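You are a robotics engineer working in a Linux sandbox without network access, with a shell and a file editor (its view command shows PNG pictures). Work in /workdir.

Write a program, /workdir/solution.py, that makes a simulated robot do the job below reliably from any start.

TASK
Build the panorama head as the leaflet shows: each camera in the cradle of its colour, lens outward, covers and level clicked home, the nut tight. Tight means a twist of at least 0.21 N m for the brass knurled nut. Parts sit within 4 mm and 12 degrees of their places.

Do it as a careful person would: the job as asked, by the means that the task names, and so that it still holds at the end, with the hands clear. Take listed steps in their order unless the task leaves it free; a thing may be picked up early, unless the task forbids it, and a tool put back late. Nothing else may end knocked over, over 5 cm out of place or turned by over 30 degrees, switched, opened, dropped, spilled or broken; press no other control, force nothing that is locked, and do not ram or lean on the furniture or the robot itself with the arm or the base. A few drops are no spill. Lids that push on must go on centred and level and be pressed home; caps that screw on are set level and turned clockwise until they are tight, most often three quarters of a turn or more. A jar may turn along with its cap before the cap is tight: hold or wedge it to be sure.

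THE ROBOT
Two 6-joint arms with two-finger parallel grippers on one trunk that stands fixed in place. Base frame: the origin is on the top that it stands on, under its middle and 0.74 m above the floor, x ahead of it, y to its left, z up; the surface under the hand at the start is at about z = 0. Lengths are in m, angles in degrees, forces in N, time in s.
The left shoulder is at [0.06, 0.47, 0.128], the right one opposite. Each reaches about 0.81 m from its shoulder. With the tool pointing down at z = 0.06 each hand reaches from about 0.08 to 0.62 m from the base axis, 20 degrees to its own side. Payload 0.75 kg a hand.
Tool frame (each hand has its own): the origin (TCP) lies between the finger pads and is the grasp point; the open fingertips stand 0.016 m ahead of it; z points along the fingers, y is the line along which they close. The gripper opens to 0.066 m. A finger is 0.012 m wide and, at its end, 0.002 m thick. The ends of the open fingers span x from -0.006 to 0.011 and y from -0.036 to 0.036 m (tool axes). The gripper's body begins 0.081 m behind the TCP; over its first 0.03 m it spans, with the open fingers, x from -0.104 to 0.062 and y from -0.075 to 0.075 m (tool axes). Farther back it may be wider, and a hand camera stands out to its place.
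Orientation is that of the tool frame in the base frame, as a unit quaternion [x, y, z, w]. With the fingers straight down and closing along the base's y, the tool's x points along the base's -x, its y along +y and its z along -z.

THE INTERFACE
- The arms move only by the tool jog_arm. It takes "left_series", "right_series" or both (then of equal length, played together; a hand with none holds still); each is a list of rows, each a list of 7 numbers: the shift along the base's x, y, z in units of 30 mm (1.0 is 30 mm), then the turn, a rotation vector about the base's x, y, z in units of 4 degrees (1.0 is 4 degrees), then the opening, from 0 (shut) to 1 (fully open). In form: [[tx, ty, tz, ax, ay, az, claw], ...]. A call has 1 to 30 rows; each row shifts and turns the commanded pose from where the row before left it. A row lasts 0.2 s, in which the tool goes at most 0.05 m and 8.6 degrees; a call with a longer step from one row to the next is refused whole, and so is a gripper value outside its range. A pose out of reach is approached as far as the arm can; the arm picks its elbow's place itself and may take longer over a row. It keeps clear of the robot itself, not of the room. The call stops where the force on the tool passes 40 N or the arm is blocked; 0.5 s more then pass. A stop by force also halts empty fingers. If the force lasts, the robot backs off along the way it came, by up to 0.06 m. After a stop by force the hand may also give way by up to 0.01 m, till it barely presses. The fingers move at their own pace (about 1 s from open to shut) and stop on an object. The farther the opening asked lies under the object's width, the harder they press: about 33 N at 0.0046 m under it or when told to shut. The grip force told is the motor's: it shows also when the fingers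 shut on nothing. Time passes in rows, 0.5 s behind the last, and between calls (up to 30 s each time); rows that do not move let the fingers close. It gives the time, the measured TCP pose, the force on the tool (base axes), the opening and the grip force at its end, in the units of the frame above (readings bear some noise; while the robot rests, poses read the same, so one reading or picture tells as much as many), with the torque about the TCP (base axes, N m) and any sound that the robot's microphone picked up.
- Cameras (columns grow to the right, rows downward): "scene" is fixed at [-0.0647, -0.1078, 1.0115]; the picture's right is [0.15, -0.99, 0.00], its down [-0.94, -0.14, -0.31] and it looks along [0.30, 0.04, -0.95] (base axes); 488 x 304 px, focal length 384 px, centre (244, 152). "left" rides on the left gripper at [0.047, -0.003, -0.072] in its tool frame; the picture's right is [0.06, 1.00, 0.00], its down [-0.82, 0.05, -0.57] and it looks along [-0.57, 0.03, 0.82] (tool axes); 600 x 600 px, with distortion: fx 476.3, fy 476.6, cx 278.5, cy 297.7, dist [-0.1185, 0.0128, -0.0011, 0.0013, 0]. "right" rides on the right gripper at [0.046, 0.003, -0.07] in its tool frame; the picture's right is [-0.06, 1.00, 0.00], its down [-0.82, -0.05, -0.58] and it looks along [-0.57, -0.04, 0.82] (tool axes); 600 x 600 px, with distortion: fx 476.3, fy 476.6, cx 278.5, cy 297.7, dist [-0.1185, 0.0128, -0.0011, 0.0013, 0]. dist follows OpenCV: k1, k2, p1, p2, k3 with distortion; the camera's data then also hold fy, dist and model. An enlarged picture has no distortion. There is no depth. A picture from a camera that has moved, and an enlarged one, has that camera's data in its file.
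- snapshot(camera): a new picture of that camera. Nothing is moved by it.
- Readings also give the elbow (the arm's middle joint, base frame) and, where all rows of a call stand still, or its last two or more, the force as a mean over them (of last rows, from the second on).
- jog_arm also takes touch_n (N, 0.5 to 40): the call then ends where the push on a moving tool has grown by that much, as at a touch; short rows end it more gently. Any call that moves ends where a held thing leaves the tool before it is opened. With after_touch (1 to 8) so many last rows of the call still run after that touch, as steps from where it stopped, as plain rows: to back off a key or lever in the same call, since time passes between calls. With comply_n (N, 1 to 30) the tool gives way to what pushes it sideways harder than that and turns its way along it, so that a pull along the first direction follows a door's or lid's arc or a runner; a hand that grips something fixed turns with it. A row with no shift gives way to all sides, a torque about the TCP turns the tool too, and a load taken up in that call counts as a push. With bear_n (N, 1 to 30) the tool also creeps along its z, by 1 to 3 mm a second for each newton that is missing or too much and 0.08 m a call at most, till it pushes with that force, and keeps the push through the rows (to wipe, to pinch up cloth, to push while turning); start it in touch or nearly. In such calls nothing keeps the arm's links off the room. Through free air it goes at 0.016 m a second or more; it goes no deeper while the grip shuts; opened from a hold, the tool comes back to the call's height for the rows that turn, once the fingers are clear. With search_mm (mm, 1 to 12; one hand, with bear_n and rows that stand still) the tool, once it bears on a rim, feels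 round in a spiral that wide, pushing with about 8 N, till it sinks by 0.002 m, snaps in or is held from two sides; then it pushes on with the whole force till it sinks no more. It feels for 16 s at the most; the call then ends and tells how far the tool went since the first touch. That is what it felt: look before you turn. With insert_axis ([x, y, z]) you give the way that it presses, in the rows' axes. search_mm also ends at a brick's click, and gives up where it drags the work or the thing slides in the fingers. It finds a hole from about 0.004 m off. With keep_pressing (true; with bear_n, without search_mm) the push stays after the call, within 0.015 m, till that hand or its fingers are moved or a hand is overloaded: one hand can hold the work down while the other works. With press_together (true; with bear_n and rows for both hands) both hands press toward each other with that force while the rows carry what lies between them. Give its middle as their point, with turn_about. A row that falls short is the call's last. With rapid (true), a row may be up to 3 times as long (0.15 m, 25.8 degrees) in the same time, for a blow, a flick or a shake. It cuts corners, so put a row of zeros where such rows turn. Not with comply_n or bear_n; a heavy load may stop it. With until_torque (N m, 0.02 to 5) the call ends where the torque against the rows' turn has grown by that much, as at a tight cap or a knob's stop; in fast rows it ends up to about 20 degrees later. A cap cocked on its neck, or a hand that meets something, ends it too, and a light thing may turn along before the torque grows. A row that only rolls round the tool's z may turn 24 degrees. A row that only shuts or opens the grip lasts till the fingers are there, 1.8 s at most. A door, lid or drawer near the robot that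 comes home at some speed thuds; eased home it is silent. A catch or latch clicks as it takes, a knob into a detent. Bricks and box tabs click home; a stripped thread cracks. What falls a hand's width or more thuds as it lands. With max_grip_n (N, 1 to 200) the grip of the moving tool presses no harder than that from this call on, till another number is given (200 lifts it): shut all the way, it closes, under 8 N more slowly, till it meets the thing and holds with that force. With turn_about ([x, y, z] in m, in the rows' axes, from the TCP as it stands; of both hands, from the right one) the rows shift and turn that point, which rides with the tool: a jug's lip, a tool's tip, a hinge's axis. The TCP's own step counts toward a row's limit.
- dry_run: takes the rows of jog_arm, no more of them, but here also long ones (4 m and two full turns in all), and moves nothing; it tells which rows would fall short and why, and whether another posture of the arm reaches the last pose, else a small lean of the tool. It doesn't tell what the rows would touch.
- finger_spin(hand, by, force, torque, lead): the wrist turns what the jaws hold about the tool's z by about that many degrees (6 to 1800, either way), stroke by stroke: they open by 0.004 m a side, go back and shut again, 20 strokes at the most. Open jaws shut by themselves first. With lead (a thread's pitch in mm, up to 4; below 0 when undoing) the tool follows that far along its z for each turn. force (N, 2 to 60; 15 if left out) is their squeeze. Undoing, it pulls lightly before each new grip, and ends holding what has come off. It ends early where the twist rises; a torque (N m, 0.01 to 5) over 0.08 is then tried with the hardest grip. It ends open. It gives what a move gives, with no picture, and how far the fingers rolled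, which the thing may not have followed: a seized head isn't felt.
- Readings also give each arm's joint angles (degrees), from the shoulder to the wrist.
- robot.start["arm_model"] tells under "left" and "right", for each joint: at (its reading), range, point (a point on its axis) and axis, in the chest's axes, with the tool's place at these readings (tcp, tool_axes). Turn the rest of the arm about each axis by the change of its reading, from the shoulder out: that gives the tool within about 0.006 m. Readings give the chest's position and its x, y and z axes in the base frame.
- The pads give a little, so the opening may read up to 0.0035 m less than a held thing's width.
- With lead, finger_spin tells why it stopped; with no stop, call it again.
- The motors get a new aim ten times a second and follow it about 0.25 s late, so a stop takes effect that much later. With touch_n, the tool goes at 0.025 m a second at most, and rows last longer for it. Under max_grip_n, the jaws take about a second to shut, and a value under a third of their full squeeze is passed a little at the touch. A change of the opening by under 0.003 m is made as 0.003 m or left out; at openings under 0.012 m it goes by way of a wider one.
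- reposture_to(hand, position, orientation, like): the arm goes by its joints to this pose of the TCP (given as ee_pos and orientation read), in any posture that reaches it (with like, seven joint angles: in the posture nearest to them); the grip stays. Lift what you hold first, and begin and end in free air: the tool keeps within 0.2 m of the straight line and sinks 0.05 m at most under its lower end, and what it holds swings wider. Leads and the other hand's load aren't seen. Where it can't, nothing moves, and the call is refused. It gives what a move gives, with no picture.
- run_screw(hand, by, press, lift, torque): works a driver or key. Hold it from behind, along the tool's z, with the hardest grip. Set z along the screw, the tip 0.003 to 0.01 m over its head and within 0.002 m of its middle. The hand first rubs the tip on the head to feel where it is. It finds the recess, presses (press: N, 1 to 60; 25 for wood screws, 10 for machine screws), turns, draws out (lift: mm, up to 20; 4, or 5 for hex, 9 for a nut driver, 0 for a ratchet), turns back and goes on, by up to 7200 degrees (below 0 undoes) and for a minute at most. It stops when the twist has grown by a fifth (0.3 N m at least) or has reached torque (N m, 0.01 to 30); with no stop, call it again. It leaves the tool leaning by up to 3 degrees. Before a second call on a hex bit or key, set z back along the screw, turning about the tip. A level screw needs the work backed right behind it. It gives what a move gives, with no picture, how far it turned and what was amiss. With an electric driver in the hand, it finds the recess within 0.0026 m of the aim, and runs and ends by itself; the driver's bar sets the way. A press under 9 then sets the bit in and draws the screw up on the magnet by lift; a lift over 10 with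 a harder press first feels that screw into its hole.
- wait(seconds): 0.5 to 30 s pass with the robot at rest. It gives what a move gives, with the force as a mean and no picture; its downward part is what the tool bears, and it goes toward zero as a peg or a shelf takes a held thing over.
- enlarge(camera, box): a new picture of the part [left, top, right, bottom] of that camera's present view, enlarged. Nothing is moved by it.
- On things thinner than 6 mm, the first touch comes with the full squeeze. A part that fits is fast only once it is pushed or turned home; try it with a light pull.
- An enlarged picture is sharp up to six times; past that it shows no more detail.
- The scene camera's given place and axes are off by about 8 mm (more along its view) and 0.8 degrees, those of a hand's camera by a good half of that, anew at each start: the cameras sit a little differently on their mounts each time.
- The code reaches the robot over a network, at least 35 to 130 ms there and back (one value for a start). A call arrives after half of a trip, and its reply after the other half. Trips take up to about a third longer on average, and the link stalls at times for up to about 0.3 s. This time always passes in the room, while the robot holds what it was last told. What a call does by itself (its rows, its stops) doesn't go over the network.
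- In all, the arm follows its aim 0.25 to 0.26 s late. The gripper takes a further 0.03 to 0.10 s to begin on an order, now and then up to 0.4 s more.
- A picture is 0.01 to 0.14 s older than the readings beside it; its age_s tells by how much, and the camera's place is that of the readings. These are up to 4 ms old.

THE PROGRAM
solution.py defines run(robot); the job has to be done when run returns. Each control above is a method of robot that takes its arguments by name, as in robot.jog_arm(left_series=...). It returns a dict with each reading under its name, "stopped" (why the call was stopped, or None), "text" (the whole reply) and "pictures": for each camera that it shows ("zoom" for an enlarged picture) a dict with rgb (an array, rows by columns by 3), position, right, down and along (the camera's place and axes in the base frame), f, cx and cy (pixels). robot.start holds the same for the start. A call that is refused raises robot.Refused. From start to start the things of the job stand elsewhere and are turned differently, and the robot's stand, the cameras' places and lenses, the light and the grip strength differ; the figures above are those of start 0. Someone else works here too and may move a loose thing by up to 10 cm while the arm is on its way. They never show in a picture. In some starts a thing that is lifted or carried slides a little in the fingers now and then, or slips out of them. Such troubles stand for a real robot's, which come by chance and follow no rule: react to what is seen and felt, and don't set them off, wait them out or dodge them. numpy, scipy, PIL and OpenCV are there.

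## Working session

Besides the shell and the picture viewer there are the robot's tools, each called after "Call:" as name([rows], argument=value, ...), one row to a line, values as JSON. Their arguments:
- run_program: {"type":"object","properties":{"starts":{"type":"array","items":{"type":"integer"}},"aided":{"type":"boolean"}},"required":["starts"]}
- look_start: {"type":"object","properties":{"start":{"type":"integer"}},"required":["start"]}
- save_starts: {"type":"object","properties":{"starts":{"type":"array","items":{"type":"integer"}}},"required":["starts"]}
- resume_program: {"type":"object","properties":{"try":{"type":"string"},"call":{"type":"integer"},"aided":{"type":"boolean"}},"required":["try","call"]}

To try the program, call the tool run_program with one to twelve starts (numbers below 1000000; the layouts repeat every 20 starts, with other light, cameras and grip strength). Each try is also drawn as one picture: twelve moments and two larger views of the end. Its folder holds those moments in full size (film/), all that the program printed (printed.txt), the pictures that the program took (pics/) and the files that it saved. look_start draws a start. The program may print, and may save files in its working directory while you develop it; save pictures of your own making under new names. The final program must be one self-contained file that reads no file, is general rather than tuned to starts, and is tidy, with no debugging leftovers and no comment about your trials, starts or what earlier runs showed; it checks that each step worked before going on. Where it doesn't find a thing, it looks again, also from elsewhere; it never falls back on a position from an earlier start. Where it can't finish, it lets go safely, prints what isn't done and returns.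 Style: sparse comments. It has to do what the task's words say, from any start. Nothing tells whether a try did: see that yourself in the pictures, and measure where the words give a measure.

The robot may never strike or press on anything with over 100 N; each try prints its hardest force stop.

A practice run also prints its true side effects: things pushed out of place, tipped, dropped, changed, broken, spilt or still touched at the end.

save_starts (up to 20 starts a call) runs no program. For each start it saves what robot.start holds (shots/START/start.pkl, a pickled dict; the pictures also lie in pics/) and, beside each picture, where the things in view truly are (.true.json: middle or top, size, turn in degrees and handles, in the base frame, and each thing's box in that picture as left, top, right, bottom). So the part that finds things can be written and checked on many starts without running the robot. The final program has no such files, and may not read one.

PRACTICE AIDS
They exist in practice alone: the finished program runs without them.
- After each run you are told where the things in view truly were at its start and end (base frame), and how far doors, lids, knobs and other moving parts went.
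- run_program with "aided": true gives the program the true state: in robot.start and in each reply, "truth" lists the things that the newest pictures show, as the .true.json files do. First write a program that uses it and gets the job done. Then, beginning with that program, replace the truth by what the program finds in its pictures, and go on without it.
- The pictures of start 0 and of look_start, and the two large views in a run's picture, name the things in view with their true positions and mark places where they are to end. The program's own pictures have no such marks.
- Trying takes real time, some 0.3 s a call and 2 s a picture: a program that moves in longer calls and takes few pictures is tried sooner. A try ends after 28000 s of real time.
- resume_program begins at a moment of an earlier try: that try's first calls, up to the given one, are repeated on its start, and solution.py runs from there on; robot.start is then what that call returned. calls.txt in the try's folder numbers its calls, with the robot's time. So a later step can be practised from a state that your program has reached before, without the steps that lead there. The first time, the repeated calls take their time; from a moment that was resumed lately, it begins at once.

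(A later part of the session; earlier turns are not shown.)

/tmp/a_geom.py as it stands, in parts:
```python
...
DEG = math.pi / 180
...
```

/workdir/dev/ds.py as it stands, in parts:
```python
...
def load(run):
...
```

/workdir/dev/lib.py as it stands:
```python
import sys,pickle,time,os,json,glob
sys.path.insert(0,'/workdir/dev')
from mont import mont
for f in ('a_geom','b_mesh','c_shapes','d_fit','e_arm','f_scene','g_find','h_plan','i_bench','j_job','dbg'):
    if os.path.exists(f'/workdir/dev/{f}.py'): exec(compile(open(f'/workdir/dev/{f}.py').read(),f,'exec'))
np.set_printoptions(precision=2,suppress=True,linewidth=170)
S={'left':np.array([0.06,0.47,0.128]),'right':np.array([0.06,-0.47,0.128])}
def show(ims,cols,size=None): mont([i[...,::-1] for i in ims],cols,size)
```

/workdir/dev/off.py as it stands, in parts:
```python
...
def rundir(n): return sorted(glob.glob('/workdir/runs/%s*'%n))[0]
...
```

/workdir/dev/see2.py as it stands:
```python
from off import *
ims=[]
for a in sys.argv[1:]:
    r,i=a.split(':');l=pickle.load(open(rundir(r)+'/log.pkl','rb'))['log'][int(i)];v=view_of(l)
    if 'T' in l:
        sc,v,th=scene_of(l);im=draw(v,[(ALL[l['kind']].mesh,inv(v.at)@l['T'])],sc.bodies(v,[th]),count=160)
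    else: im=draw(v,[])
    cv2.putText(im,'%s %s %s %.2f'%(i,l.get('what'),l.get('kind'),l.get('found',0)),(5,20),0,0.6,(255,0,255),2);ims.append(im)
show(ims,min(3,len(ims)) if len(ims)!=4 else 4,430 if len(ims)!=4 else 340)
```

```bash
cd /workdir/dev && awk '$1>=127 && $1<=190' ../runs/035_start118/notes.txt | grep -v "drawn\|candidate" | cut -c1-130 | head -50; python see2.py 035_start118:49 035_start118:50 035_start118:51 2>&1 | tail -2
```

```text
 127 stock 11 0.55 #38..48
 127 shows head 0.89 [-0.1  0.1 -0.1 -0.   0.   0. ]
 127 shows blue camera 0.90 [-0.2 -0.  -0.   0.1  0.2 -0. ]
 127 shows green camera 0.62 [ 0.4 -0.4 -1.3  0.3  0.   0.4]
 127 shows clamp 0.93 [ 0.  -0.8 -0.2 -0.1 -0.1  0.1]
 127 shows cell 0.95 [-0.4 -0.1 -1.1  0.5 -0.4 -0.2]
 127 shows cell 0.93 [-0.1 -0.1 -0.1 -0.3  0.2  0.2]
 127 shows cell 0.95 [ 0.3  0.4 -0.5  0.4 -0.4 -0. ]
 127 shows nut 0.74 [-0.1  0.1  0.   0.7  0.2 -0. ]
 127 shows cover 0.94 [ 0.1  0.  -0.1 -0.2 -0.   0. ]
 127 shows cover 0.93 [ 0.1  0.1 -0.1  0.  -0.5  0.1]
 127 shows cover 0.86 [ 0.   0.  -0.3 -0.1  0.5  0.3]
 127 shows tube 0.69 [ 0.3 -0.  -0.  -0.1 -0.3 -0. ]
 127 twins level lead 0.00 1.28/0.86 0.48/0.63
 127 stock taken True
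 131 head #49 head found 0.96/414 [ 0.1  0.4  1.  -0.  -0.  -0. ]
 133 post 13.0mm [-40.   0.   0.] [ 0.2  1.  -3.4  0.8  0.2 -0.3]
 149 head #50 head found 0.97/430 [ 3.4 -4.5  0.4 -0.  -0.   6.3]
 149 PLAN the spacer tube right 0.34 True False 7.44 28.0mm
 153 twins tube lead 0.28 0.28/0.00 -0.15/0.00
 153 inspect #51 tube found 0.00/0 [0. 0. 0. 0. 0. 0.]
 153 TROUBLE Setback('it is no longer where it was')
 153 STEP the spacer tube 2 t=378 cpu=70
 168 stock 4 0.60 #52..55
 168 stock taken True tube
 188 stock 10 0.55 #52..61
 188 stock taken True tube
```

View /workdir/pics/a.png

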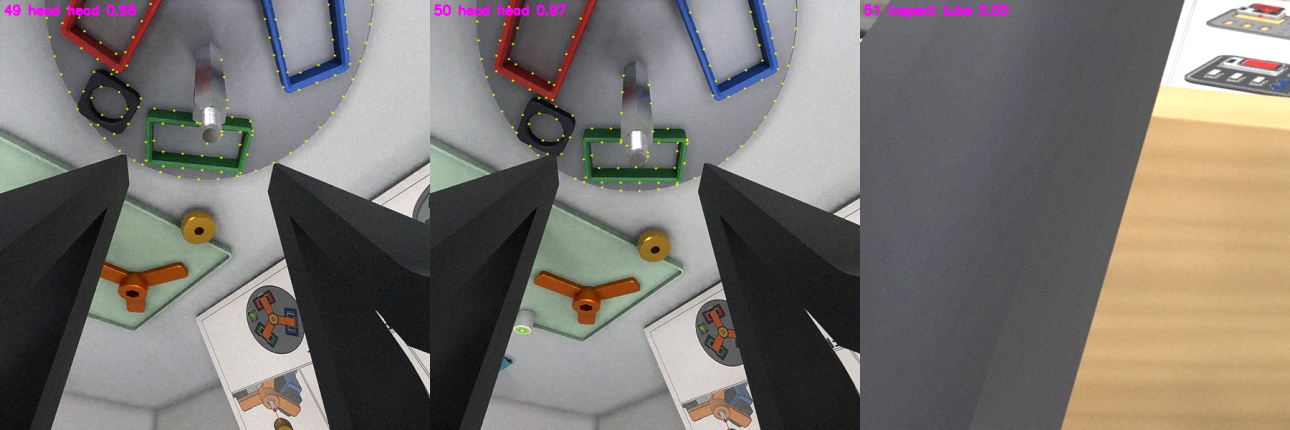

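```bash
cd /workdir/dev && cat > calls.py <<'EOF'
from off import *
# calls.py RUN a b side : digest of the calls
L=pickle.load(open(rundir(sys.argv[1])+'/log.pkl','rb'));a,b=map(int,sys.argv[2:4]);s=sys.argv[4]
np.set_printoptions(precision=0,suppress=True,linewidth=200)
for i,(n,k,r) in list(enumerate(L['calls'],1+L.get('first',0)))[a-1-L.get('first',0):b-L.get('first',0)]:
    rows=k.get(s+'_series');o={x:y for x,y in k.items() if 'series' not in x and x not in('position','orientation','like')}
    if n=='jog_arm' and rows is None: print(i,'other hand');continue
    print(i,n[:4],'' if rows is None else '%dr %s'%(len(rows),(np.array(rows)[:,:3].sum(0)*30)),o if n!='enlarge' else '',*([np.array(r[s+'_ee_pos'])*1000,np.array(r[s+'_joint angles'])[[0,1,3,4,5,6]],'F',np.array(r[s+'_ft_force']),'%.1f'%(r[s+'_opening']*1000)] if s+'_ee_pos' in r else [str(r.get('refused',''))[:150]]),(r.get('stopped') or '')[:70])
EOF
python calls.py 035_start118 145 172 right; cat e_arm.py | sed -n '/^class Arm/,$p'
```

```text
145 other hand
146 other hand
147 other hand
148 other hand
149 enla    
150 other hand
151 jog_ 30r [  61. -135. -164.] {} [ 124. -404.  567.] [ 36. -44. 136. 175. 105. -57.] F [-0. -2. -1.] 42.1 
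152 jog_ 16r [  34.   -3. -206.] {} [ 123. -405.  567.] [ 36. -44. 136. 175. 105. -57.] F [1. 0. 1.] 42.1 
153 enla    
154 other hand
155 jog_ 6r [0. 0. 0.] {} [ 123. -405.  566.] [ 36. -44. 136. 175. 105. -57.] F [0. 0. 1.] 42.1 
156 jog_ 30r [307.  33.  12.] {} [ 123. -402.  570.] [ 38. -45. 136. 175. 102. -60.] F [2. 3. 1.] 42.1 
157 jog_ 2r [ 3.  1. -2.] {} [ 123. -402.  570.] [ 38. -45. 137. 175. 103. -60.] F [1. 0. 2.] 42.1 
158 jog_ 2r [0. 0. 0.] {} [ 123. -402.  569.] [ 38. -45. 137. 175. 103. -60.] F [-0.  1.  1.] 65.9 
159 enla    
160 jog_ 30r [ -60.   24. -205.] {} [ 123. -401.  568.] [ 38. -45. 137. 175. 103. -60.] F [2. 1. 3.] 65.9 
161 jog_ 20r [-87.  53. -33.] {} [ 120. -398.  566.] [ 40. -47. 139. 175.  99. -61.] F [4. 2. 1.] 65.9 
162 enla    
163 jog_ 30r [  23.  109. -209.] {} [ 127. -398.  567.] [ 37. -47. 138. 175.  98. -57.] F [ 0.  1. -3.] 65.9 
164 jog_ 19r [-110.   57.  -71.] {} [ 120. -394.  565.] [ 42. -51. 140. 175.  93. -58.] F [3. 1. 3.] 65.9 
165 enla    
166 jog_ 30r [262. 113. -31.] {} [ 381. -283.  529.] [ 24.   4. 104. 168. 106.   4.] F [-5. -2. -3.] 65.9 
167 jog_ 2r [ 1.  3. -0.] {} [ 382. -281.  529.] [ 24.   4. 103. 168. 106.   4.] F [-4. -3. -2.] 65.9 
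168 enla    
169 jog_ 30r [ 70. -55.  51.] {} [ 446. -309.  561.] [  0.  22.  53. 125. 102. 175.] F [-8.  1. -4.] 65.9 
170 jog_ 22r [ 54. -74.  90.] {} [ 446. -310.  561.] [  0.  22.  53. 125. 102. 175.] F [3. 1. 3.] 65.9 
171 enla    
172 jog_ 30r [229. 222. 148.] {} [ 451. -305.  548.] [  1.  22.  56. 126. 103. 175.] F [-2.  0. -1.] 65.9 
class Arm:
    """Moves one arm in true coordinates, making up for the sag and friction of its joints."""

    GIVE = np.array([0.165, 0.165, 0.12, 0.45, 0.4, 3.3]) * DEG
    JERK = np.array([0.15, 0.2, 0.2, 0.11, 0.13, 0.2]) * DEG

    def __init__(self, robot, name):
        self.robot, self.name = robot, name
        self.side = 1 if name == "left" else -1
        start = robot.start
        self.shoulder = np.array(start["arm_model"][name]["point"][1]) + start["chest position"]
        self.take(start)
        self.lens = start["pictures"][name]
        self.model = Calibration(self.shoulder, inv(self.read) @ View(self.lens).at)
        self.gains = white_balance(self.lens["rgb"])
        self.aim, self.bias, self.claw = self.read, np.zeros(6), 1.0
        self.clicked, self.way_out, self.adrift = False, None, True

    def take(self, reply):
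        self.stopped = reply.get("stopped")
        self.read = pose(reply[self.name + "_ee_pos"], from_quat(reply[self.name + "_orientation"]))
        self.q = inverse(self.shoulder, self.read)
        if np.isnan(self.q).any():
            self.q = np.radians(np.delete(reply[self.name + "_joint angles"], 2))
            self.q[[0, 3, 5]] *= -self.side
        self.opening = reply[self.name + "_opening"]
        self.force = np.array(reply.get(self.name + "_mean force", reply[self.name + "_ft_force"]))
        self.moment = np.array(reply[self.name + "_moment"])
        self.text = reply.get("text", "")
        self.twist = -self.moment @ self.read[:3, 2]

    @property
    def T(self):
        return self.model.tool(self.q)

    def solve(self, T):
        q = self.model.joints(T)
        return q if ((q > JOINT_LOW - 3 * DEG) & (q < JOINT_HIGH + 3 * DEG)).all() else None

    def jacobian(self, q, point):
        T, points, axes = forward(self.shoulder, q + self.model.bend(q))
        return np.hstack([np.cross(axes, apply(T, point) - points), axes]).T

    def friction(self, q):
        """The middle and the half width of the band in which a joint's command leads it at rest."""
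        load = np.r_[0, self.model.weights(q), 0]
        return (self.bias - self.GIVE * load,
                np.array([0.19, 0.55 + 0.065 * abs(load[1]), 0.5, 0.2, 0.24, 0.22]) * DEG)

    @property
    def slack(self):
        return np.nan_to_num(wrap(inverse(self.shoulder, self.aim) - self.q) - self.friction(self.q)[0])

    def reposture(self, q):
        """Goes there by the joints, which also makes the commanded pose known."""
        T = forward(self.shoulder, q + self.friction(q)[0] - self.bias)[0]
        like = np.insert(np.degrees(q) * [-self.side, 1, 1, -self.side, 1, -self.side], 2, 0)
        self.take(self.robot.reposture_to(hand=self.name, position=T[:3, 3].tolist(), orientation=to_quat(T),
                                          like=like.tolist()))
        self.aim, self.bias, self.adrift = self.read if self.stopped else T, np.zeros(6), bool(self.stopped)

    def jog(self, steps, **options):
        """Sends steps of the commanded pose. A stop that was not asked for is a setback."""
        for first in range(0, len(steps), 30):
            some = steps[first:first + 30]
            rows = [[*map(float, step[:3] / 0.03), *map(float, step[3:] / (4 * DEG)), self.claw] for step in some]
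            self.take(self.robot.jog_arm(**{self.name + "_series": rows}, **options))
            self.clicked |= "snap" in self.text
            for step in some:
                self.aim = nudged(self.aim, step)
            if self.stopped:
                self.aim, self.bias, self.adrift = self.read, np.zeros(6), True
                if "until_torque" in options and "torque" in self.stopped:
                    return
                raise Setback(f"the {self.name} arm was stopped: {self.stopped}")

    def command(self, aims, rest=0):
        aim, steps = self.aim, []
        for q in aims:
            step = gap(aim, forward(self.shoulder, q)[0])
            parts = int(max(norm(step[:3]) / 0.048, norm(step[3:]) / (8.4 * DEG))) + 1
            steps += [step / parts] * parts
            aim = nudged(aim, step)
        self.jog(steps + [STILL] * rest)

    def follow(self, path, fine=False, touching=False, rest=0):
        """Goes through joint angles, a row for each. Fine moves add to the lead that a joint has."""
        q, slack, aims = self.q, self.slack, []
        for goal in path:
            middle, band = self.friction(goal)
            way = np.sign(goal - q)
            wanted = way * (np.maximum(0.75 * band, way * slack) if fine else band)
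            slack = slack + (wanted - slack) * np.minimum(np.abs(goal - q) / (0.02 * DEG), 1)
            q = goal
            aims.append(q + middle + slack)
        self.command(aims, rest)
        if not touching:
            miss = self.slack - slack
            self.bias = self.bias + miss - np.clip(miss, -0.6 * DEG, 0.6 * DEG)

    def path_to(self, goal, pace=0.012):
        start = self.T
        step = gap(start, goal)
        rows = int(max(norm(step[:3]) / pace, norm(step[3:]) / (pace * 300 * DEG)) * 1.4) + 1
        path = np.array([self.model.joints(nudged(start, step * t)) for t in eased(rows)])
        if not (path[:, 2] > 20 * DEG).all() or np.abs(path[:, 4:] / [122, 173]).max() > DEG:
            raise Setback("a pose is out of reach")
        return path

    def line(self, goal, pace=0.012, **options):
        self.follow(self.path_to(goal, pace), **options)

    def at_height(self, q, point, z):
        """The joint angles with the shoulder alone turned so that a point of the tool is at that height."""
        q = q.copy()
        for _ in range(3):
            q[1] += (z - apply(self.model.tool(q), point)[2]) / min(self.jacobian(q, point)[2, 1], -0.1)
        return q

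    def settle(self, goal, point, within=0.8 * MM, height=1.0 * MM, angle=1.2 * DEG, tries=7, ahead=False):
        """Small moves of few joints bring a point of the tool to its goal; with ahead, the shoulder is left to do."""
        target = apply(goal, point)
        scale = 1 / np.array([within, within, height, angle, angle, angle])
        joints = [0, 2, 3, 4, 5] if ahead else range(6)
        for attempt in range(tries + 1):
            q = self.at_height(self.q, point, target[2]) if ahead else self.q
            T = self.model.tool(q)
            error = np.r_[target - apply(T, point), gap(T, goal)[3:]] * scale
            worst = max(norm(error[:2]), abs(error[2]), norm(error[3:]))
            if worst < 1 or attempt == tries:
                break
            J = self.jacobian(q, point) * scale[:, None]
            if ahead:
                J = J - np.outer(J[:, 1], J[2] / J[2, 1])
            best = (np.inf, None)
            for count in range(1, len(joints) + 1):
                for used in map(list, itertools.combinations(joints, count)):
                    part = J[:, used]
                    move = np.linalg.solve(part.T @ part + np.eye(count) / (3 * DEG) ** 2, part.T @ error)
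                    left = norm(error - part @ move) ** 2 + norm(part * self.JERK[used]) ** 2
                    if left < best[0]:
                        best = (left, np.eye(6)[:, used] @ move)
            path = [self.q + 0.8 * best[1]]
            if ahead and apply(self.model.tool(path[0]), point)[2] < target[2] + 4 * MM:
                q = self.at_height(path[0], point, target[2] + 8 * MM)
                path = [np.r_[self.q[0], q[1], self.q[2:]], q]
            self.follow(path, fine=True, rest=1)
        return worst

    def bear(self, force, point, rows=3):
        """Commands the joints so that a point of the tool, held where it is, pushes with that force."""
        middle, band = self.friction(self.q)
        torque = self.jacobian(self.q, point)[:3].T @ force
        wanted = self.GIVE * torque + band * np.clip(torque / [2, 2, 2, 0.5, 0.5, 0.5], -1, 1)
        self.command(np.linspace(self.slack, wanted, rows + 1)[1:] + self.q + middle, rest=2)

    def roll(self, angle, pace=22 * DEG, **options):
        """Turns the hand about its own axis, clockwise as seen from behind."""
        rows = int(abs(angle) / pace) + 1
        self.jog([np.r_[0, 0, 0, self.aim[:3, 2] * angle / rows]] * rows + [STILL] * 2, **options)

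    def wiggle(self):
        t = np.linspace(0, 4 * math.pi, 21)
        radius = 5 * MM * np.sin(t / 4)
        loop = np.c_[radius * np.cos(t), radius * np.sin(t), np.zeros((len(t), 3)), 4 * DEG * np.sin(1.5 * t)]
        self.jog(list(np.diff(loop, axis=0)))

    def grip(self, width, force=None):
        self.claw = float(np.clip(width / OPENING, 0, 1))
        self.jog([STILL] * 2, **({} if force is None else {"max_grip_n": force}))

    def pixels(self, points):
        """Where points show in the camera's plain picture, lens distortion included."""
        X = apply(inv(self.T @ self.model.mount), points)
        xy = np.clip(X[:, :2] / np.maximum(X[:, 2:], 1e-3), -0.9, 0.9)
        r2 = (xy ** 2).sum(1, keepdims=True)
        k = self.lens.get("dist", (0, 0))
        return xy * (1 + k[0] * r2 + k[1] * r2 ** 2) * self.lens["f"] + [self.lens["cx"], self.lens["cy"]]

    def look(self, points=None, margin=25, least=150):
        """An undistorted picture, enlarged round the points; its pose is the calibrated one."""
        box = WHOLE
        if points is not None:
            uv = self.pixels(points)
            low, high = np.clip(uv.min(0) - margin, 0, 600), np.clip(uv.max(0) + margin, 0, 600)
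            size = min(600, max(least, *(high - low)))
            corner = np.clip((low + high - size) / 2, 0, 600 - size)
            box = (*corner, *(corner + size))
        reply = self.robot.enlarge(camera=self.name, box=[int(round(v)) for v in box])
        view = View(reply["pictures"]["zoom"], self.gains)
        q = inverse(self.shoulder, view.at @ inv(self.model.drawn_mount))
        if not np.isnan(q).any():
            self.q = q
        view.arm, view.q, view.tool, view.opening = self, self.q, self.T, self.opening
        view.at = view.tool @ self.model.mount
        return view


def viewpoint(target, distance, R, offset=0.3):
    """The tool pose, turned as R, from which the camera has the target clear of the fingers."""
    ray = unit([-offset, 0, 1])
    return pose(target - R @ (np.array([0.0465, 0, -0.071]) + ray * distance), R)


def turned_by(R):
    out = np.zeros((6, 6))
    out[:3, :3] = out[3:, 3:] = R[:3, :3]
    return out


def spread(shift, turn, axes=np.eye(3)):
    """A pose's covariance from standard deviations, one or three for each of shift and turn."""
    return turned_by(axes) @ np.diag(np.r_[np.ones(3) * shift, np.ones(3) * turn] ** 2) @ turned_by(axes).T


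class Survey:
    """Fits the head's place and both arms' calibrations to sightings of the head."""

    def __init__(self, arms, head):
        self.arms, self.head, self.sightings = arms, head, []
        self.size = len(Calibration.SPREAD)
        self.prior = np.r_[[0.05, 0.05, 20 * DEG], Calibration.SPREAD, Calibration.SPREAD] ** -2
        self.covariance = np.diag(1 / self.prior)
        for arm in arms:
            arm.model.values = np.zeros(self.size)

    def expect(self, arm, q):
        """The head's pose in the camera's frame, and its slopes by all unknowns."""
        camera = arm.model.tool(q) @ arm.model.mount
        J = np.zeros((6, len(self.prior)))
        J[[0, 1, 5], [0, 1, 2]] = 1
        first = 3 + self.arms.index(arm) * self.size
        J[:, first:first + self.size] = -arm.model.slopes(q, self.head[:3, 3])
        return inv(camera) @ self.head, turned_by(camera).T @ J

    def surprise(self, arm, q, fit):
        """How unlikely a sighting is, as a squared number of standard deviations."""
        T, J = self.expect(arm, q)
        miss, doubt = gap(T, fit.T), J @ self.covariance @ J.T + spread(0.6 * MM, 0.2 * DEG)
        return float(miss @ np.linalg.solve(np.eye(6) + fit.information @ doubt, fit.information) @ miss)

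    def add(self, arm, q, fit):
        self.sightings.append((arm, q, fit))
        noise = spread(0.2 * MM, 0.06 * DEG)
        for _ in range(3):
            values = np.r_[0, 0, 0, self.arms[0].model.values, self.arms[1].model.values]
            H, pull = np.diag(self.prior), -self.prior * values
            for owner, angles, seen in self.sightings:
                T, J = self.expect(owner, angles)
                soften = np.linalg.inv(np.eye(6) + seen.information @ noise)
                W, miss = soften @ seen.information, gap(T, seen.T)
                trust = 1.0 if len(self.sightings) < 4 or seen is fit else 1 / (1 + miss @ W @ miss / 40)
                H += trust * J.T @ W @ J
                pull += trust * J.T @ (W @ miss + soften @ seen.pull)
            self.covariance = np.linalg.inv(H)
            step = self.covariance @ pull
            self.head = nudged(self.head, np.r_[step[:2], 0, 0, 0, step[2]])
            for k, owner in enumerate(self.arms):
                owner.model.values = owner.model.values + step[3 + k * self.size:3 + (k + 1) * self.size]
```

```bash
cd /workdir/dev && python calls.py 035_start118 60 144 right | grep -v "other hand\|enla" | cut -c1-130 | tail -32; sed -n '/^def forward/,$p' a_geom.py
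```

```text
60 jog_ 11r [-26. 168. -62.] {} [ 218. -196.  293.] [  60.  -20.  100.   -0.   80. -150.] F [ 0. -1.  2.] 65.9 
62 jog_ 24r [ 145. -358.   14.] {} [ 364. -552.  297.] [ -15.  -20.  100.    0.   80. -151.] F [-0. -0. -2.] 65.9 
64 jog_ 15r [ 65. 297.  -9.] {} [ 429. -258.  292.] [  30.    0.   80.    0.   80. -150.] F [-5. -4. -4.] 65.9 
66 jog_ 30r [-151. -156.  -81.] {} [ 279. -410.  213.] [ 19. -32. 123.  -4.  78.   3.] F [3. 2. 2.] 65.9 
67 jog_ 4r [-16. -11. -13.] {} [ 263. -422.  200.] [ 18. -36. 128.  -5.  78.  18.] F [4. 1. 2.] 65.9 
78 jog_ 18r [-188.  301.   -4.] {} [  74. -125.  196.] [ 73.   2.  99.  27.  90. -21.] F [-0. -6. -2.] 65.9 
80 jog_ 25r [-253.   40.  -14.] {} [  2. -93. 180.] [95. 14. 83.  7. 97. 34.] F [ 1. -6. -2.] 65.9 
82 jog_ 13r [-192. -158.   33.] {} [-192. -249.  210.] [164. -18. 126. -52.  63. 143.] F [-6.  3.  0.] 65.9 
84 jog_ 20r [ 164.   59. -178.] {} [ -27. -190.   39.] [123.   6. 127. -28.  60. 160.] F [-2.  0.  3.] 65.9 
86 jog_ 27r [257. 127. 175.] {} [230. -66. 208.] [ 67.  14.  75.   0.  89. 100.] F [-4. -6. -3.] 65.9 
88 jog_ 30r [202. -66. -44.] {} [282. -71. 190.] [ 54.  42.  38.  18. 126.  73.] F [-8. -9. -4.] 65.9 
89 jog_ 8r [ 40. -29.  -6.] {} [291. -78. 189.] [ 51.  42.  39.  23. 126.  66.] F [-1. -2.  1.] 65.9 
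91 jog_ 27r [ -38. -177.  -65.] {} [ 254. -257.  119.] [ 26.  12. 110.  32.  96. -88.] F [ 5.  2. -0.] 65.9 
93 jog_ 19r [183.  79. 129.] {} [ 412. -194.  234.] [  37.   36.   37.    3.  126. -105.] F [-8. -8. -5.] 65.9 
95 jog_ 18r [-195.  203.   56.] {} [ 400. -174.  239.] [  41.   36.   35.   -1.  126. -109.] F [-4. -4. -4.] 65.9 
97 jog_ 17r [-255.  -68.   27.] {} [ 144. -241.  274.] [  77.  -40.  120.  -10.   72. -137.] F [1. 3. 3.] 65.9 
99 jog_ 14r [259. 179. -54.] {} [399. -66. 214.] [  54.    9.   91.  -16.   42. -123.] F [-4. -5. -2.] 65.9 
101 jog_ 29r [  96. -378.  165.] {} [ 501. -440.  388.] [ -15.   20.   97.  129.  111. -118.] F [1. 0. 2.] 65.9 
104 jog_ 25r [-256.   33. -191.] {} [ 424. -392.  374.] [ -10.   17.  104.  121.  125. -113.] F [ 6. -1. -1.] 65.9 
107 jog_ 30r [ 43. -11. -33.] {} [ 456. -402.  348.] [-17.  -4.  95.  67.  84. 111.] F [-5.  2. -2.] 65.9 
108 jog_ 9r [ 55. -34. -56.] {} [ 510. -435.  291.] [-19.  18.  78.  67.  98. 149.] F [-7.  4. -2.] 65.9 
111 jog_ 30r [-328.   65.  266.] {} [ 181. -371.  564.] [  4. -40. 132. 153.  98. -22.] F [-1. -0.  1.] 65.9 
114 jog_ 29r [ -80.  -50. -124.] {} [ 129. -403.  537.] [ 10. -35. 132. 161. 126. -31.] F [-4. -1. -2.] 65.9 
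119 jog_ 30r [ -92. -208.  155.] {} [ 128. -403.  538.] [ 11. -35. 132. 161. 126. -31.] F [-1. -1. -1.] 65.9 
120 jog_ 20r [  31. -139.  -34.] {} [ 130. -414.  540.] [ 15. -35. 132. 167. 126. -33.] F [2. 1. 1.] 65.9 
122 jog_ 30r [ -13. -211.  177.] {} [ 129. -422.  546.] [ 25. -38. 135. 175. 121. -40.] F [4. 1. 2.] 65.9 
123 jog_ 19r [ 197. -147.   89.] {} [ 129. -422.  546.] [ 25. -38. 135. 175. 121. -40.] F [3. 1. 1.] 65.9 
125 jog_ 30r [ 33. -70. -51.] {} [ 131. -414.  554.] [ 29. -39. 135. 175. 115. -47.] F [4. 2. 1.] 65.9 
126 jog_ 22r [-15.  79. -35.] {} [ 129. -413.  553.] [ 30. -41. 137. 175. 113. -51.] F [4. 1. 1.] 65.9 
128 jog_ 30r [ -55. -115. -198.] {} [ 133. -408.  565.] [ 31. -41. 135. 175. 109. -51.] F [-2. -2. -3.] 65.9 
129 jog_ 3r [-11.   2.   0.] {} [ 125. -404.  568.] [ 36. -44. 136. 175. 105. -57.] F [4. 1. 1.] 65.9 
def forward(shoulder, q):
    """Tool pose, joint points and joint axes."""
    R0 = rz(q[0])
    R1 = R0 @ ry(q[1])
    R2 = R1 @ ry(q[2])
    R3 = R2 @ rz(q[3])
    R4 = R3 @ ry(q[4])
    elbow = shoulder + R1 @ UPPER_ARM
    wrist = elbow + R2[:, 2] * FOREARM
    points = np.array([shoulder, shoulder, elbow, wrist, wrist, wrist])
    axes = np.array([EZ, R0[:, 1], R0[:, 1], R2[:, 2], R3[:, 1], R4[:, 2]])
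    return pose(wrist + R4[:, 2] * HAND, R4 @ rz(q[5])), points, axes


def inverse(shoulder, T):
    """Joint angles, elbow up and wrist bent down, for one pose or a stack; nan when too far."""
    w = T[..., :3, 3] - T[..., :3, 2] * HAND - shoulder
    upper, bend = norm(UPPER_ARM), math.atan2(UPPER_ARM[0], UPPER_ARM[2])
    c = ((w * w).sum(-1) - upper ** 2 - FOREARM ** 2) / (2 * upper * FOREARM)
    knee = np.arccos(np.where(np.abs(c) <= 1, c, np.nan))
    q0 = np.arctan2(w[..., 1], w[..., 0])
    q1 = (np.arctan2(np.hypot(w[..., 0], w[..., 1]), w[..., 2]) - bend
          - np.arctan2(FOREARM * np.sin(knee), upper + FOREARM * c))
    q2 = knee + bend
    s0, c0, s1, c1 = np.sin(q0), np.cos(q0), np.sin(q1 + q2), np.cos(q1 + q2)
    forearm = np.array([[c0 * c1, s0 * c1, -s1], [-s0, c0, 0 * c0], [c0 * s1, s0 * s1, c1]])
    M = np.einsum("ij...,...jk->ik...", forearm, T[..., :3, :3])
    return np.stack([q0, q1, q2, np.arctan2(M[1, 2], M[0, 2]), np.arctan2(np.hypot(M[0, 2], M[1, 2]), M[2, 2]),
                     np.arctan2(M[2, 1], -M[2, 0])], -1)
```

```bash
cd /workdir/dev && awk '$1>=368 && $1<=402' ../runs/035_start116/notes.txt | grep -v "candidate\|shows" | cut -c1-130 | head -30; python calls.py 035_start116 372 402 right | grep -v "other hand\|enla" | cut -c1-140 | head -32
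```

```text
 370 twins cover lead 2.49 3.45/0.97 -0.35/0.97
 370 after #109 cover found 0.97/0 [ 0.3 -0.6  0.5  0.   0.   0.8]
 370 STEP the red camera's cover 1 t=681 cpu=55
 370 PLAN the red camera's cover right 0.97 True False 1.19 42.0mm
 372 twins cover lead 1.18 2.08/0.90 -0.32/0.90
 372 inspect #110 cover found 0.90/0 [-1.   0.4  1.1 -1.1  0.1 -0.1]
 373 approach [ 1.1 -0.4 12.7  0.4 -0.   0. ] [-0.1 -0.1  3.6]
 376 approach [ 6.2  4.2 23.8  2.  -1.2 -0.1] [1.5 0.2 2.3]
 380 settled 22.87 [ 5.9  4.1 22.9  1.9 -1.1 -0.1] [-0.1 -0.1  3.6]
 380 TROUBLE Setback('the fingers met something')
 380 STEP the red camera's cover 2 t=696 cpu=56
 392 stock 4 0.60 #111..114
 392 stock taken True
 392 PLAN the red camera's cover right 1.85 True False 6.14 21.0mm
 395 twins cover lead 2.39 3.02/0.63 0.00/0.61
 395 inspect #115 cover found 0.63/0 [-0.1  0.7  0.4 -1.   0.5 -0.4]
 396 approach [-21.7   2.2  21.3   8.5   5.4   6. ] [-1.6 -3.9 -0.5]
 399 approach [-15.1 -11.6  15.1   2.8   2.3   2.1] [ 0.8 -1.3  2.5]
 401   ~ stopped in row 2 (right hand): the force on the tool passed its limit at 71 N (the readings are from after the stop); the
 401 TROUBLE Setback('the right arm was stopped: stopped in row 2 (right hand): the force on the tool passed its limit at 71 N (th
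 401 STEP the red camera's cover 3 t=733 cpu=57
373 jog_ 4r [ -3.   0. -23.] {} [ 160. -334.   53.] [ 50. -27. 152.   4.  54.  44.] F [-0. -0.  4.] 56.3 
374 jog_ 2r [-1. -1. -9.] {} [ 160. -335.   53.] [ 50. -27. 152.   4.  54.  44.] F [1. 0. 2.] 56.3 
375 jog_ 2r [-1. -1. -9.] {} [ 159. -335.   53.] [ 50. -27. 152.   4.  54.  44.] F [ 0. -1.  3.] 56.3 
376 jog_ 6r [  6.   3. -16.] {} [ 165. -330.   46.] [ 49. -26. 153.   4.  50.  44.] F [2. 0. 2.] 56.3 
377 jog_ 2r [ -8.  -8. -17.] {} [ 165. -330.   46.] [ 49. -26. 153.   4.  50.  44.] F [ 1. -0.  2.] 56.3 
378 jog_ 2r [ -8.  -9. -15.] {} [ 165. -330.   46.] [ 49. -26. 153.   4.  50.  44.] F [ 1. -0.  3.] 56.3 
379 jog_ 2r [ -9. -10. -14.] {} [ 165. -330.   46.] [ 49. -26. 153.   4.  50.  44.] F [ 2. -0.  3.] 56.3 
380 jog_ 2r [ -9. -11. -12.] {} [ 165. -330.   46.] [ 49. -26. 153.   4.  50.  44.] F [-0. -0.  4.] 56.3 
382 jog_ 6r [0. 0. 0.] {} [ 164. -331.   45.] [ 49. -26. 153.   4.  50.  44.] F [ 0. -0.  2.] 56.3 
383 jog_ 3r [23. 24. 38.] {} [ 185. -310.   74.] [ 48. -27. 147.   5.  53.  43.] F [-1.  1. -4.] 56.3 
384 jog_ 24r [-10. 184. 186.] {} [ 178. -122.  264.] [ 77.   6.  77. -10. 103. 149.] F [-1. -6. -3.] 56.3 
385 jog_ 2r [0. 0. 0.] {} [ 178. -122.  264.] [ 77.   6.  77. -10. 103. 149.] F [-1. -6. -3.] 65.9 
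387 jog_ 10r [-108.  -35.   15.] {} [  71. -154.  277.] [ 89. -20. 103.  -1.  78. 156.] F [0. 4. 3.] 65.9 
389 jog_ 7r [-63. -77.   4.] {} [   9. -232.  279.] [102. -22. 102.   0.  98. 144.] F [ 0.  1. -3.] 65.9 
391 jog_ 6r [45. 21. -2.] {} [  52. -215.  282.] [ 92. -18.  99.   0. 100. 151.] F [-0. -4. -4.] 65.9 
393 jog_ 30r [  88.  -81. -131.] {} [ 141. -293.  156.] [ 46. -28. 133.  19.  81. -44.] F [-0.  1.  2.] 28.5 
394 jog_ 13r [-28. -62. -77.] {} [ 114. -356.   77.] [ 40. -34. 152.  16.  71. -53.] F [2. 3. 0.] 28.5 
396 jog_ 12r [ 23.  37. -13.] {} [ 133. -324.   62.] [ 54. -28. 151.   9.  58. -51.] F [-2. -4. -0.] 28.5 
397 jog_ 2r [ 5. -0. -9.] {} [ 140. -322.   55.] [ 54. -26. 151.   8.  56. -50.] F [ 0. -2.  2.] 28.5 
398 jog_ 2r [ 3. -3. -7.] {} [ 145. -323.   50.] [ 54. -25. 151.   6.  54. -48.] F [0. 0. 3.] 28.5 
399 jog_ 6r [ -5. -19. -14.] {} [ 139. -341.   37.] [ 55. -24. 154.   3.  54. -42.] F [ 1. -1.  2.] 28.5 
400 jog_ 2r [-4.  7. -8.] {} [ 137. -334.   30.] [ 56. -23. 154.   4.  51. -42.] F [-1. -5. 24.] 28.2 
401 jog_ 2r [ 0.  6. -7.] {} [ 137. -333.   30.] [ 56. -23. 154.   4.  51. -41.] F [0. 0. 1.] 28.5 stopped in row 2 (right hand): the force 
```

```bash
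cd /workdir/dev && grep -n "JOINT_LOW\|JOINT_HIGH" a_geom.py && cat > _a.py <<'EOF'
from off import *
B=[];
for d in sorted(glob.glob('/workdir/runs/03[0-5]*')):
    P=pickle.load(open(d+'/points.pkl','rb'));L=pickle.load(open(d+'/log.pkl','rb'))
    b=np.array([a[2] for k,v in P.items() if k!='start' for a in pickle.loads(v)['arms']])/DEG
    q=np.array([np.array(r[s+'_joint angles'])[[0,1,3,4,5,6]] for n,k,r in L['calls'] for s in('left','right') if s+'_joint angles' in r])
    np.set_printoptions(precision=1)
    print(d[-12:],np.abs(b).max(0),'waist %d elbow %d roll %d pitch %d..%d'%(q[:,0].max(),q[:,2].max(),np.abs(q[:,3]).max(),q[:,4].min(),q[:,4].max()))
EOF
python _a.py
```

```text
111:JOINT_LOW = np.array([-150, -80, 27, -120, 18, -163]) * DEG
112:JOINT_HIGH = np.array([150, 64, 160, 120, 116, 163]) * DEG
/030_start24 [0.6 0.5 0.9 0.  0.6 0.4] waist 105 elbow 143 roll 30 pitch 40..115
/030_start25 [0.4 0.4 0.9 0.1 1.  0.6] waist 104 elbow 154 roll 41 pitch 39..109
/030_start26 [0.1 0.3 0.7 0.  0.5 0.2] waist 105 elbow 145 roll 33 pitch 39..110
/030_start30 [0.  0.4 0.9 0.  0.2 0.6] waist 105 elbow 145 roll 32 pitch 39..109
/030_start31 [0.1 0.6 1.3 0.1 0.5 0.3] waist 84 elbow 148 roll 31 pitch 37..110
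/030_start47 [0.  0.3 0.7 0.  0.3 0.2] waist 90 elbow 153 roll 30 pitch 44..115
/031_start32 [0.  0.5 0.8 0.3 0.4 0.7] waist 105 elbow 142 roll 111 pitch 18..112
/031_start35 [0.  0.4 0.2 0.  0.  0. ] waist 105 elbow 128 roll 57 pitch 43..113
/031_start36 [0.3 0.5 0.9 0.3 0.3 0.4] waist 105 elbow 145 roll 118 pitch 31..112
/031_start37 [0.  0.1 0.6 0.1 0.2 0. ] waist 82 elbow 128 roll 80 pitch 21..110
/032_start32 [1.  0.4 0.7 0.4 0.3 1. ] waist 105 elbow 144 roll 113 pitch 17..113
/032_start35 [0.  0.4 1.1 0.4 0.4 0.7] waist 112 elbow 147 roll 120 pitch 19..115
/032_start36 [0.  0.4 0.6 0.3 0.3 0.6] waist 108 elbow 151 roll 96 pitch 21..113
/032_start37 [0.  0.1 0.4 0.2 0.2 0.2] waist 112 elbow 153 roll 92 pitch 16..115
/033_start21 [0.1 0.6 1.8 0.3 0.8 0.8] waist 105 elbow 147 roll 115 pitch 21..116
/033_start29 [0.1 0.  0.8 0.  0.3 0.3] waist 109 elbow 148 roll 61 pitch 38..113
/033_start38 [0.  0.3 0.8 0.2 0.4 0.3] waist 105 elbow 135 roll 55 pitch 22..110
/033_start39 [0.2 0.3 0.6 0.1 0.4 0.2] waist 104 elbow 143 roll 46 pitch 43..112
034_start100 [0.1 0.2 0.6 0.  0.3 0.2] waist 86 elbow 144 roll 55 pitch 37..113
034_start101 [0.  0.4 0.7 0.  0.4 0.2] waist 104 elbow 143 roll 53 pitch 41..115
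034_start102 [0.3 1.  2.7 0.1 1.6 0.4] waist 105 elbow 150 roll 33 pitch 37..114
034_start103 [0.3 0.4 1.7 0.  0.8 0.4] waist 105 elbow 139 roll 35 pitch 40..114
034_start107 [0.  0.6 1.3 0.  1.  0.2] waist 105 elbow 143 roll 31 pitch 43..115
034_start111 [0.  0.6 2.3 0.  1.2 0.3] waist 86 elbow 142 roll 31 pitch 40..110
034_start112 [0.1 0.3 0.9 0.2 0.3 0.4] waist 105 elbow 143 roll 31 pitch 43..114
034_start114 [0.1 0.3 0.6 0.  0.4 0.2] waist 105 elbow 148 roll 55 pitch 41..113
035_start104 [0.2 0.9 1.4 0.  0.9 0.7] waist 105 elbow 144 roll 65 pitch 39..114
035_start105 [0.4 0.4 0.8 0.4 0.7 0.8] waist 105 elbow 153 roll 33 pitch 45..114
035_start106 [0.  0.6 0.6 0.  0.2 0.4] waist 104 elbow 145 roll 33 pitch 46..115
035_start108 [0.  0.4 1.3 0.  0.7 0.1] waist 85 elbow 142 roll 34 pitch 43..113
035_start109 [0.3 0.1 0.5 0.  0.7 0.2] waist 105 elbow 148 roll 34 pitch 43..110
035_start110 [0.2 0.4 0.4 0.  0.2 0.3] waist 104 elbow 145 roll 32 pitch 42..109
035_start113 [0.3 0.5 1.1 0.  0.7 0.4] waist 105 elbow 150 roll 33 pitch 47..111
035_start115 [0.  0.1 0.3 0.  0.2 0.2] waist 88 elbow 141 roll 33 pitch 41..115
035_start116 [0.4 0.1 2.1 0.1 1.6 0.7] waist 105 elbow 154 roll 34 pitch 44..112
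035_start117 [0.1 0.  0.3 0.1 0.2 0.1] waist 89 elbow 144 roll 51 pitch 38..114
035_start118 [ 5.4 26.2 42.   7.1 42.2 81.5] waist 163 elbow 140 roll 175 pitch 41..125
035_start119 [0.1 0.5 0.7 0.1 0.4 0.3] waist 83 elbow 146 roll 34 pitch 39..111
```

```bash
cd /workdir/dev && awk '$1>=372 && $1<=475' ../runs/035_start117/notes.txt | grep -v "candidate\|shows\| head \| base \|twins" | cut -c1-125 | head -60
```

```text
 375 aimed 3.86 17.3mm [ 0.9  2.4 17.3  1.3 -2.2  0.1]
 376 entered 6.7mm [ 0.8  1.7  6.7  0.7 -1.9  0. ] [-2.3 -5.2 -0.1]
 377 down 1.1mm [-1.1 -1.4  1.1 -0.1 -0.3  0. ] [-4.2 -6.8  1.8]
 379 in hand #117 cover found 0.87/130 [-0.1  0.2 -0.3  0.4  0.5  0.1]
 379 borne 7 -0.3mm [-2.9 -3.7 -0.3  0.1 -0.   0.3] [ 4.   9.6 12.9] False
 380 pushed 12 [ 7.1 14.  16.7] False 58.6mm
 381 pushed 16 [ 5.1  9.8 16.1] False 58.8mm
 382 pushed 20 [ 7.3 14.8 20.2] False 58.2mm
 383 pushed 24 [ 5.2 10.8 20. ] False 58.3mm
 391 pushed 16 [ 1.   2.  13.2] False 72.3mm
 392   ~ heard: snap stopped in row 3 (right hand): the force on the tool passed its limit at 40 N (the readings are from aft
 392 TROUBLE Setback('the right arm was stopped: stopped in row 3 (right hand): the force on the tool passed its limit at 40 
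 392 STEP the red camera's cover 2 t=740 cpu=52
 425 stock 12 0.60 #118..129
 425 stock taken True
 425 PLAN the red camera's cover left 1.54 True False 2.22 21.0mm
 427 inspect #130 cover found 0.97/0 [-1.3  0.2  1.4 -1.6 -0.9  0. ]
 428 approach [0.1 0.9 0.3 0.4 0.3 0.1] [ 6.7 -8.3  0.8]
 429 approach [-0.3  0.4  2.7  0.3  0.2 -0.2] [ 0.9 -1.5  2.4]
 430 settled 0.51 [-0.3  0.3  0.2  0.3  0.2 -0.3] [ 0.5 -1.1  1.6]
 431 grip 20.4mm 21.0mm
 434 in hand #131 cover found 0.70/165 [-0.4 -0.2 -0.1 -0.9  0.7 -0.1]
 436 in hand #134 cover found 0.67/159 [ 0.  -0.  -0.1 -0.  -0.1  0. ]
 444 aimed 2.73 18.7mm [-0.7 -1.4 18.7 -0.8 -0.1  0.1]
 445 entered 10.9mm [-1.5  0.3 10.9  0.2  0.4  0.1] [ 1.5 -0.9  3.4]
 446 entered 5.5mm [-0.6 -0.2  5.5  0.4  0.6  0.1] [ 0.5 -0.3  3. ]
 447 down 0.1mm [-0.7  0.1  0.1  0.1  0.4  0.1] [ 5.2 -7.9  1.1]
 449 in hand #137 cover found 0.95/117 [-0.1  0.1  0.1  0.3 -0.2 -0.2]
 449 borne 7 0.3mm [-0.8  0.6  0.3  0.3  0.4 -0.1] [-0.3  0.2  6.6] False
 450 pushed 12 [ 3.4 -6.  14.6] False 57.6mm
 451 pushed 16 [ 3.4 -6.6 18.3] False 57.5mm
 452 pushed 20 [ 3.8 -5.8 19.5] False 57.5mm
 453 pushed 24 [ 4.3 -6.  21.9] False 57.3mm
 461 pushed 16 [ 1.8 -2.5 17.6] False 71.7mm
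 462 pushed 20 [ 4.  -6.3 21.2] False 71.7mm
 463 pushed 24 [ 3.5 -5.4 22.2] False 72.0mm
 464 pushed 28 [ 3.3 -6.  27.4] False 71.9mm
 465 pushed 32 [ 3.1 -6.  28.3] False 72.0mm
 466 pushed 36 [ 4.5 -7.3 33. ] False 71.9mm
 470 after #138 cover found 0.97/0 [-1.1  0.5  0.8 -0.1  0.4 -0.1]
 470 TROUBLE Setback('it did not click')
 470 STEP the red camera's cover 3 t=861 cpu=57
 472 PLAN the red camera's cover left 0.29 True False 0.46 42.0mm
 474 inspect #139 cover found 0.96/0 [ 0.   0.1 -0.6 -0.  -0.4 -0. ]
 475 approach [-0.3 -0.4  2.9  0.4  0.2 -0. ] [ 1.2 -1.   1.9]
```

```bash
cd /workdir/dev && awk '$1>=364 && $1<=375' ../runs/035_start117/notes.txt | cut -c1-125 | tail -9; awk '$1==425' ../runs/035_start117/notes.txt | cut -c1-125;  awk '$1>=428 && $1<=444' ../runs/035_start117/notes.txt | grep " head \| base " | cut -c1-125; python calls.py 035_start117 368 394 right | grep -v "other hand\|enla" | cut -c1-120
```

```text
 365 in hand #111 cover found 0.97/130 [0.2 0.7 0.3 0.  0.1 0.1]
 365 head #112 head found 0.75/64 [-0.   0.2  0.1 -0.  -0.  -0. ]
 365 base #113 red camera found 0.54/35 [-0.1 -0.  -0.  -0.  -0.   0.1]
 367 in hand #114 cover found 0.72/155 [ 0.3 -0.1  0.6  0.1 -1.7 -0.2]
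 367 head #115 head found 0.82/57 [ 0.5  0.2  0.  -0.1 -0.  -0. ]
 367 base #116 red camera found 0.97/35 [-0.  -0.  -0.   0.  -0.   0.1]
 375 aimed 3.86 17.3mm [ 0.9  2.4 17.3  1.3 -2.2  0.1]
 425 stock 12 0.60 #118..129
 425 shows head 0.81 [-1.9 -0.8 -0.7  0.  -0.  -0. ]
 425 shows clamp 0.92 [-1.4  1.1 -1.7 -0.5 -0.5  0.8]
 425 shows nut 0.79 [ 1.  -0.4 -0.1 -0.3 -0.5 -0.1]
 425 shows cover 0.89 [ 1.1 -1.7 -2.   2.1  0.7 -0.2]
 425 stock taken True
 425 PLAN the red camera's cover left 1.54 True False 2.22 21.0mm
 434 head #132 head found 0.66/86 [ 1.4 -0.2 -0.3 -0.   0.   0. ]
 434 base #133 red camera found 0.14/63 [-0.3 -0.6 -0.   0.1 -0.   0.4]
 436 head #135 head found 0.83/52 [ 0.1  0.1 -0.1  0.  -0.   0.1]
 436 base #136 red camera found 0.44/39 [ 0.6  0.3 -0.  -0.   0.1 -0.2]
368 jog_ 2r [2. 5. 1.] {} [343.  48. 100.] [  65.   48.   41.  -11.   84. -106.] F [-4. -7. -1.] 20.4 
369 jog_ 2r [-2. -5. -1.] {} [342.  46.  98.] [  65.   48.   41.  -11.   84. -106.] F [1. 3. 1.] 20.4 
370 jog_ 2r [-0. -1. -0.] {} [341.  45.  98.] [  65.   48.   41.  -11.   84. -106.] F [-1. -2. -0.] 20.4 
371 jog_ 2r [ 0. -0.  0.] {} [341.  45.  98.] [  65.   48.   41.  -11.   84. -106.] F [-1. -2. -1.] 20.4 
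372 jog_ 2r [-0.  0.  0.] {} [341.  45.  98.] [  65.   48.   41.  -11.   84. -106.] F [-0. -2.  0.] 20.4 
373 jog_ 2r [-0.  0.  0.] {} [341.  44.  97.] [  65.   48.   41.  -11.   85. -106.] F [-2. -3. -1.] 20.4 
374 jog_ 2r [-0. -0.  0.] {} [341.  43.  97.] [  65.   48.   41.  -11.   85. -106.] F [-3. -8. -2.] 20.4 
375 jog_ 2r [1. 3. 1.] {} [342.  46.  98.] [  65.   48.   41.  -11.   84. -106.] F [-4. -8. -1.] 20.4 
376 jog_ 8r [ -0.  -0. -12.] {} [342.  46.  88.] [  65.   48.   42.  -11.   84. -106.] F [-0. -2.  0.] 20.4 
377 jog_ 5r [-2. -4. -8.] {} [341.  43.  82.] [  65.   49.   41.  -10.   84. -107.] F [-4. -6.  3.] 20.4 
378 jog_ 5r [ -5.  -4. -12.] {} [340.  42.  81.] [  65.   48.   42.  -10.   84. -106.] F [ 4. 12. 14.] 20.4 
380 jog_ 5r [-3. -4. -7.] {} [339.  40.  81.] [  65.   47.   45.  -10.   82. -106.] F [ 7. 13. 17.] 20.6 
381 jog_ 5r [-1. -2. -5.] {} [339.  38.  81.] [  65.   46.   47.  -11.   80. -106.] F [ 2.  2. 13.] 20.6 
382 jog_ 5r [-1. -2. -5.] {} [338.  37.  81.] [  65.   45.   49.  -11.   80. -105.] F [ 6. 14. 21.] 20.6 
383 jog_ 5r [-1. -2. -5.] {} [338.  36.  81.] [  65.   44.   50.  -11.   78. -105.] F [ 4.  8. 21.] 20.7 
384 jog_ 5r [ 5.  6. 33.] {} [338.  35.  81.] [  65.   44.   51.  -11.   78. -105.] F [1. 0. 6.] 20.7 
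385 jog_ 2r [0. 0. 0.] {} [337.  33.  79.] [  65.   44.   51.  -11.   78. -105.] F [2. 5. 5.] 29.8 
386 jog_ 6r [ 1.  1. 46.] {} [337.  32. 100.] [  65.   42.   52.  -11.   78. -105.] F [ 1.  3. -2.] 29.7 
387 jog_ 2r [  1.  10. -28.] {} [338.  40.  96.] [  65.   44.   48.  -11.   80. -105.] F [-3. -9. -2.] 29.7 
388 jog_ 2r [0. 0. 0.] {} [338.  41.  96.] [  65.   45.   47.  -11.   81. -105.] F [-5. -9. -2.] 0.0 
389 jog_ 2r [3. 2. 1.] {} [340.  44.  97.] [  65.   45.   47.  -12.   80. -105.] F [1. 2. 1.] 0.0 
390 jog_ 4r [  2.  -1. -11.] {} [340.  45.  91.] [  65.   46.   47.  -12.   79. -105.] F [-1. -2.  3.] 0.0 
391 jog_ 5r [ -5.  -3. -17.] {} [340.  45.  90.] [  65.   46.   47.  -12.   79. -104.] F [ 1.  3. 14.] 0.0 
392 jog_ 5r [-1. -2. -6.] {} [341.  44.  90.] [  65.   46.   47.  -12.   80. -104.] F [3. 5. 4.] 0.0 stopped in row 3 (r
394 jog_ 6r [0. 0. 0.] {} [341.  44.  90.] [  65.   46.   47.  -12.   79. -104.] F [2. 4. 2.] 0.1 
```

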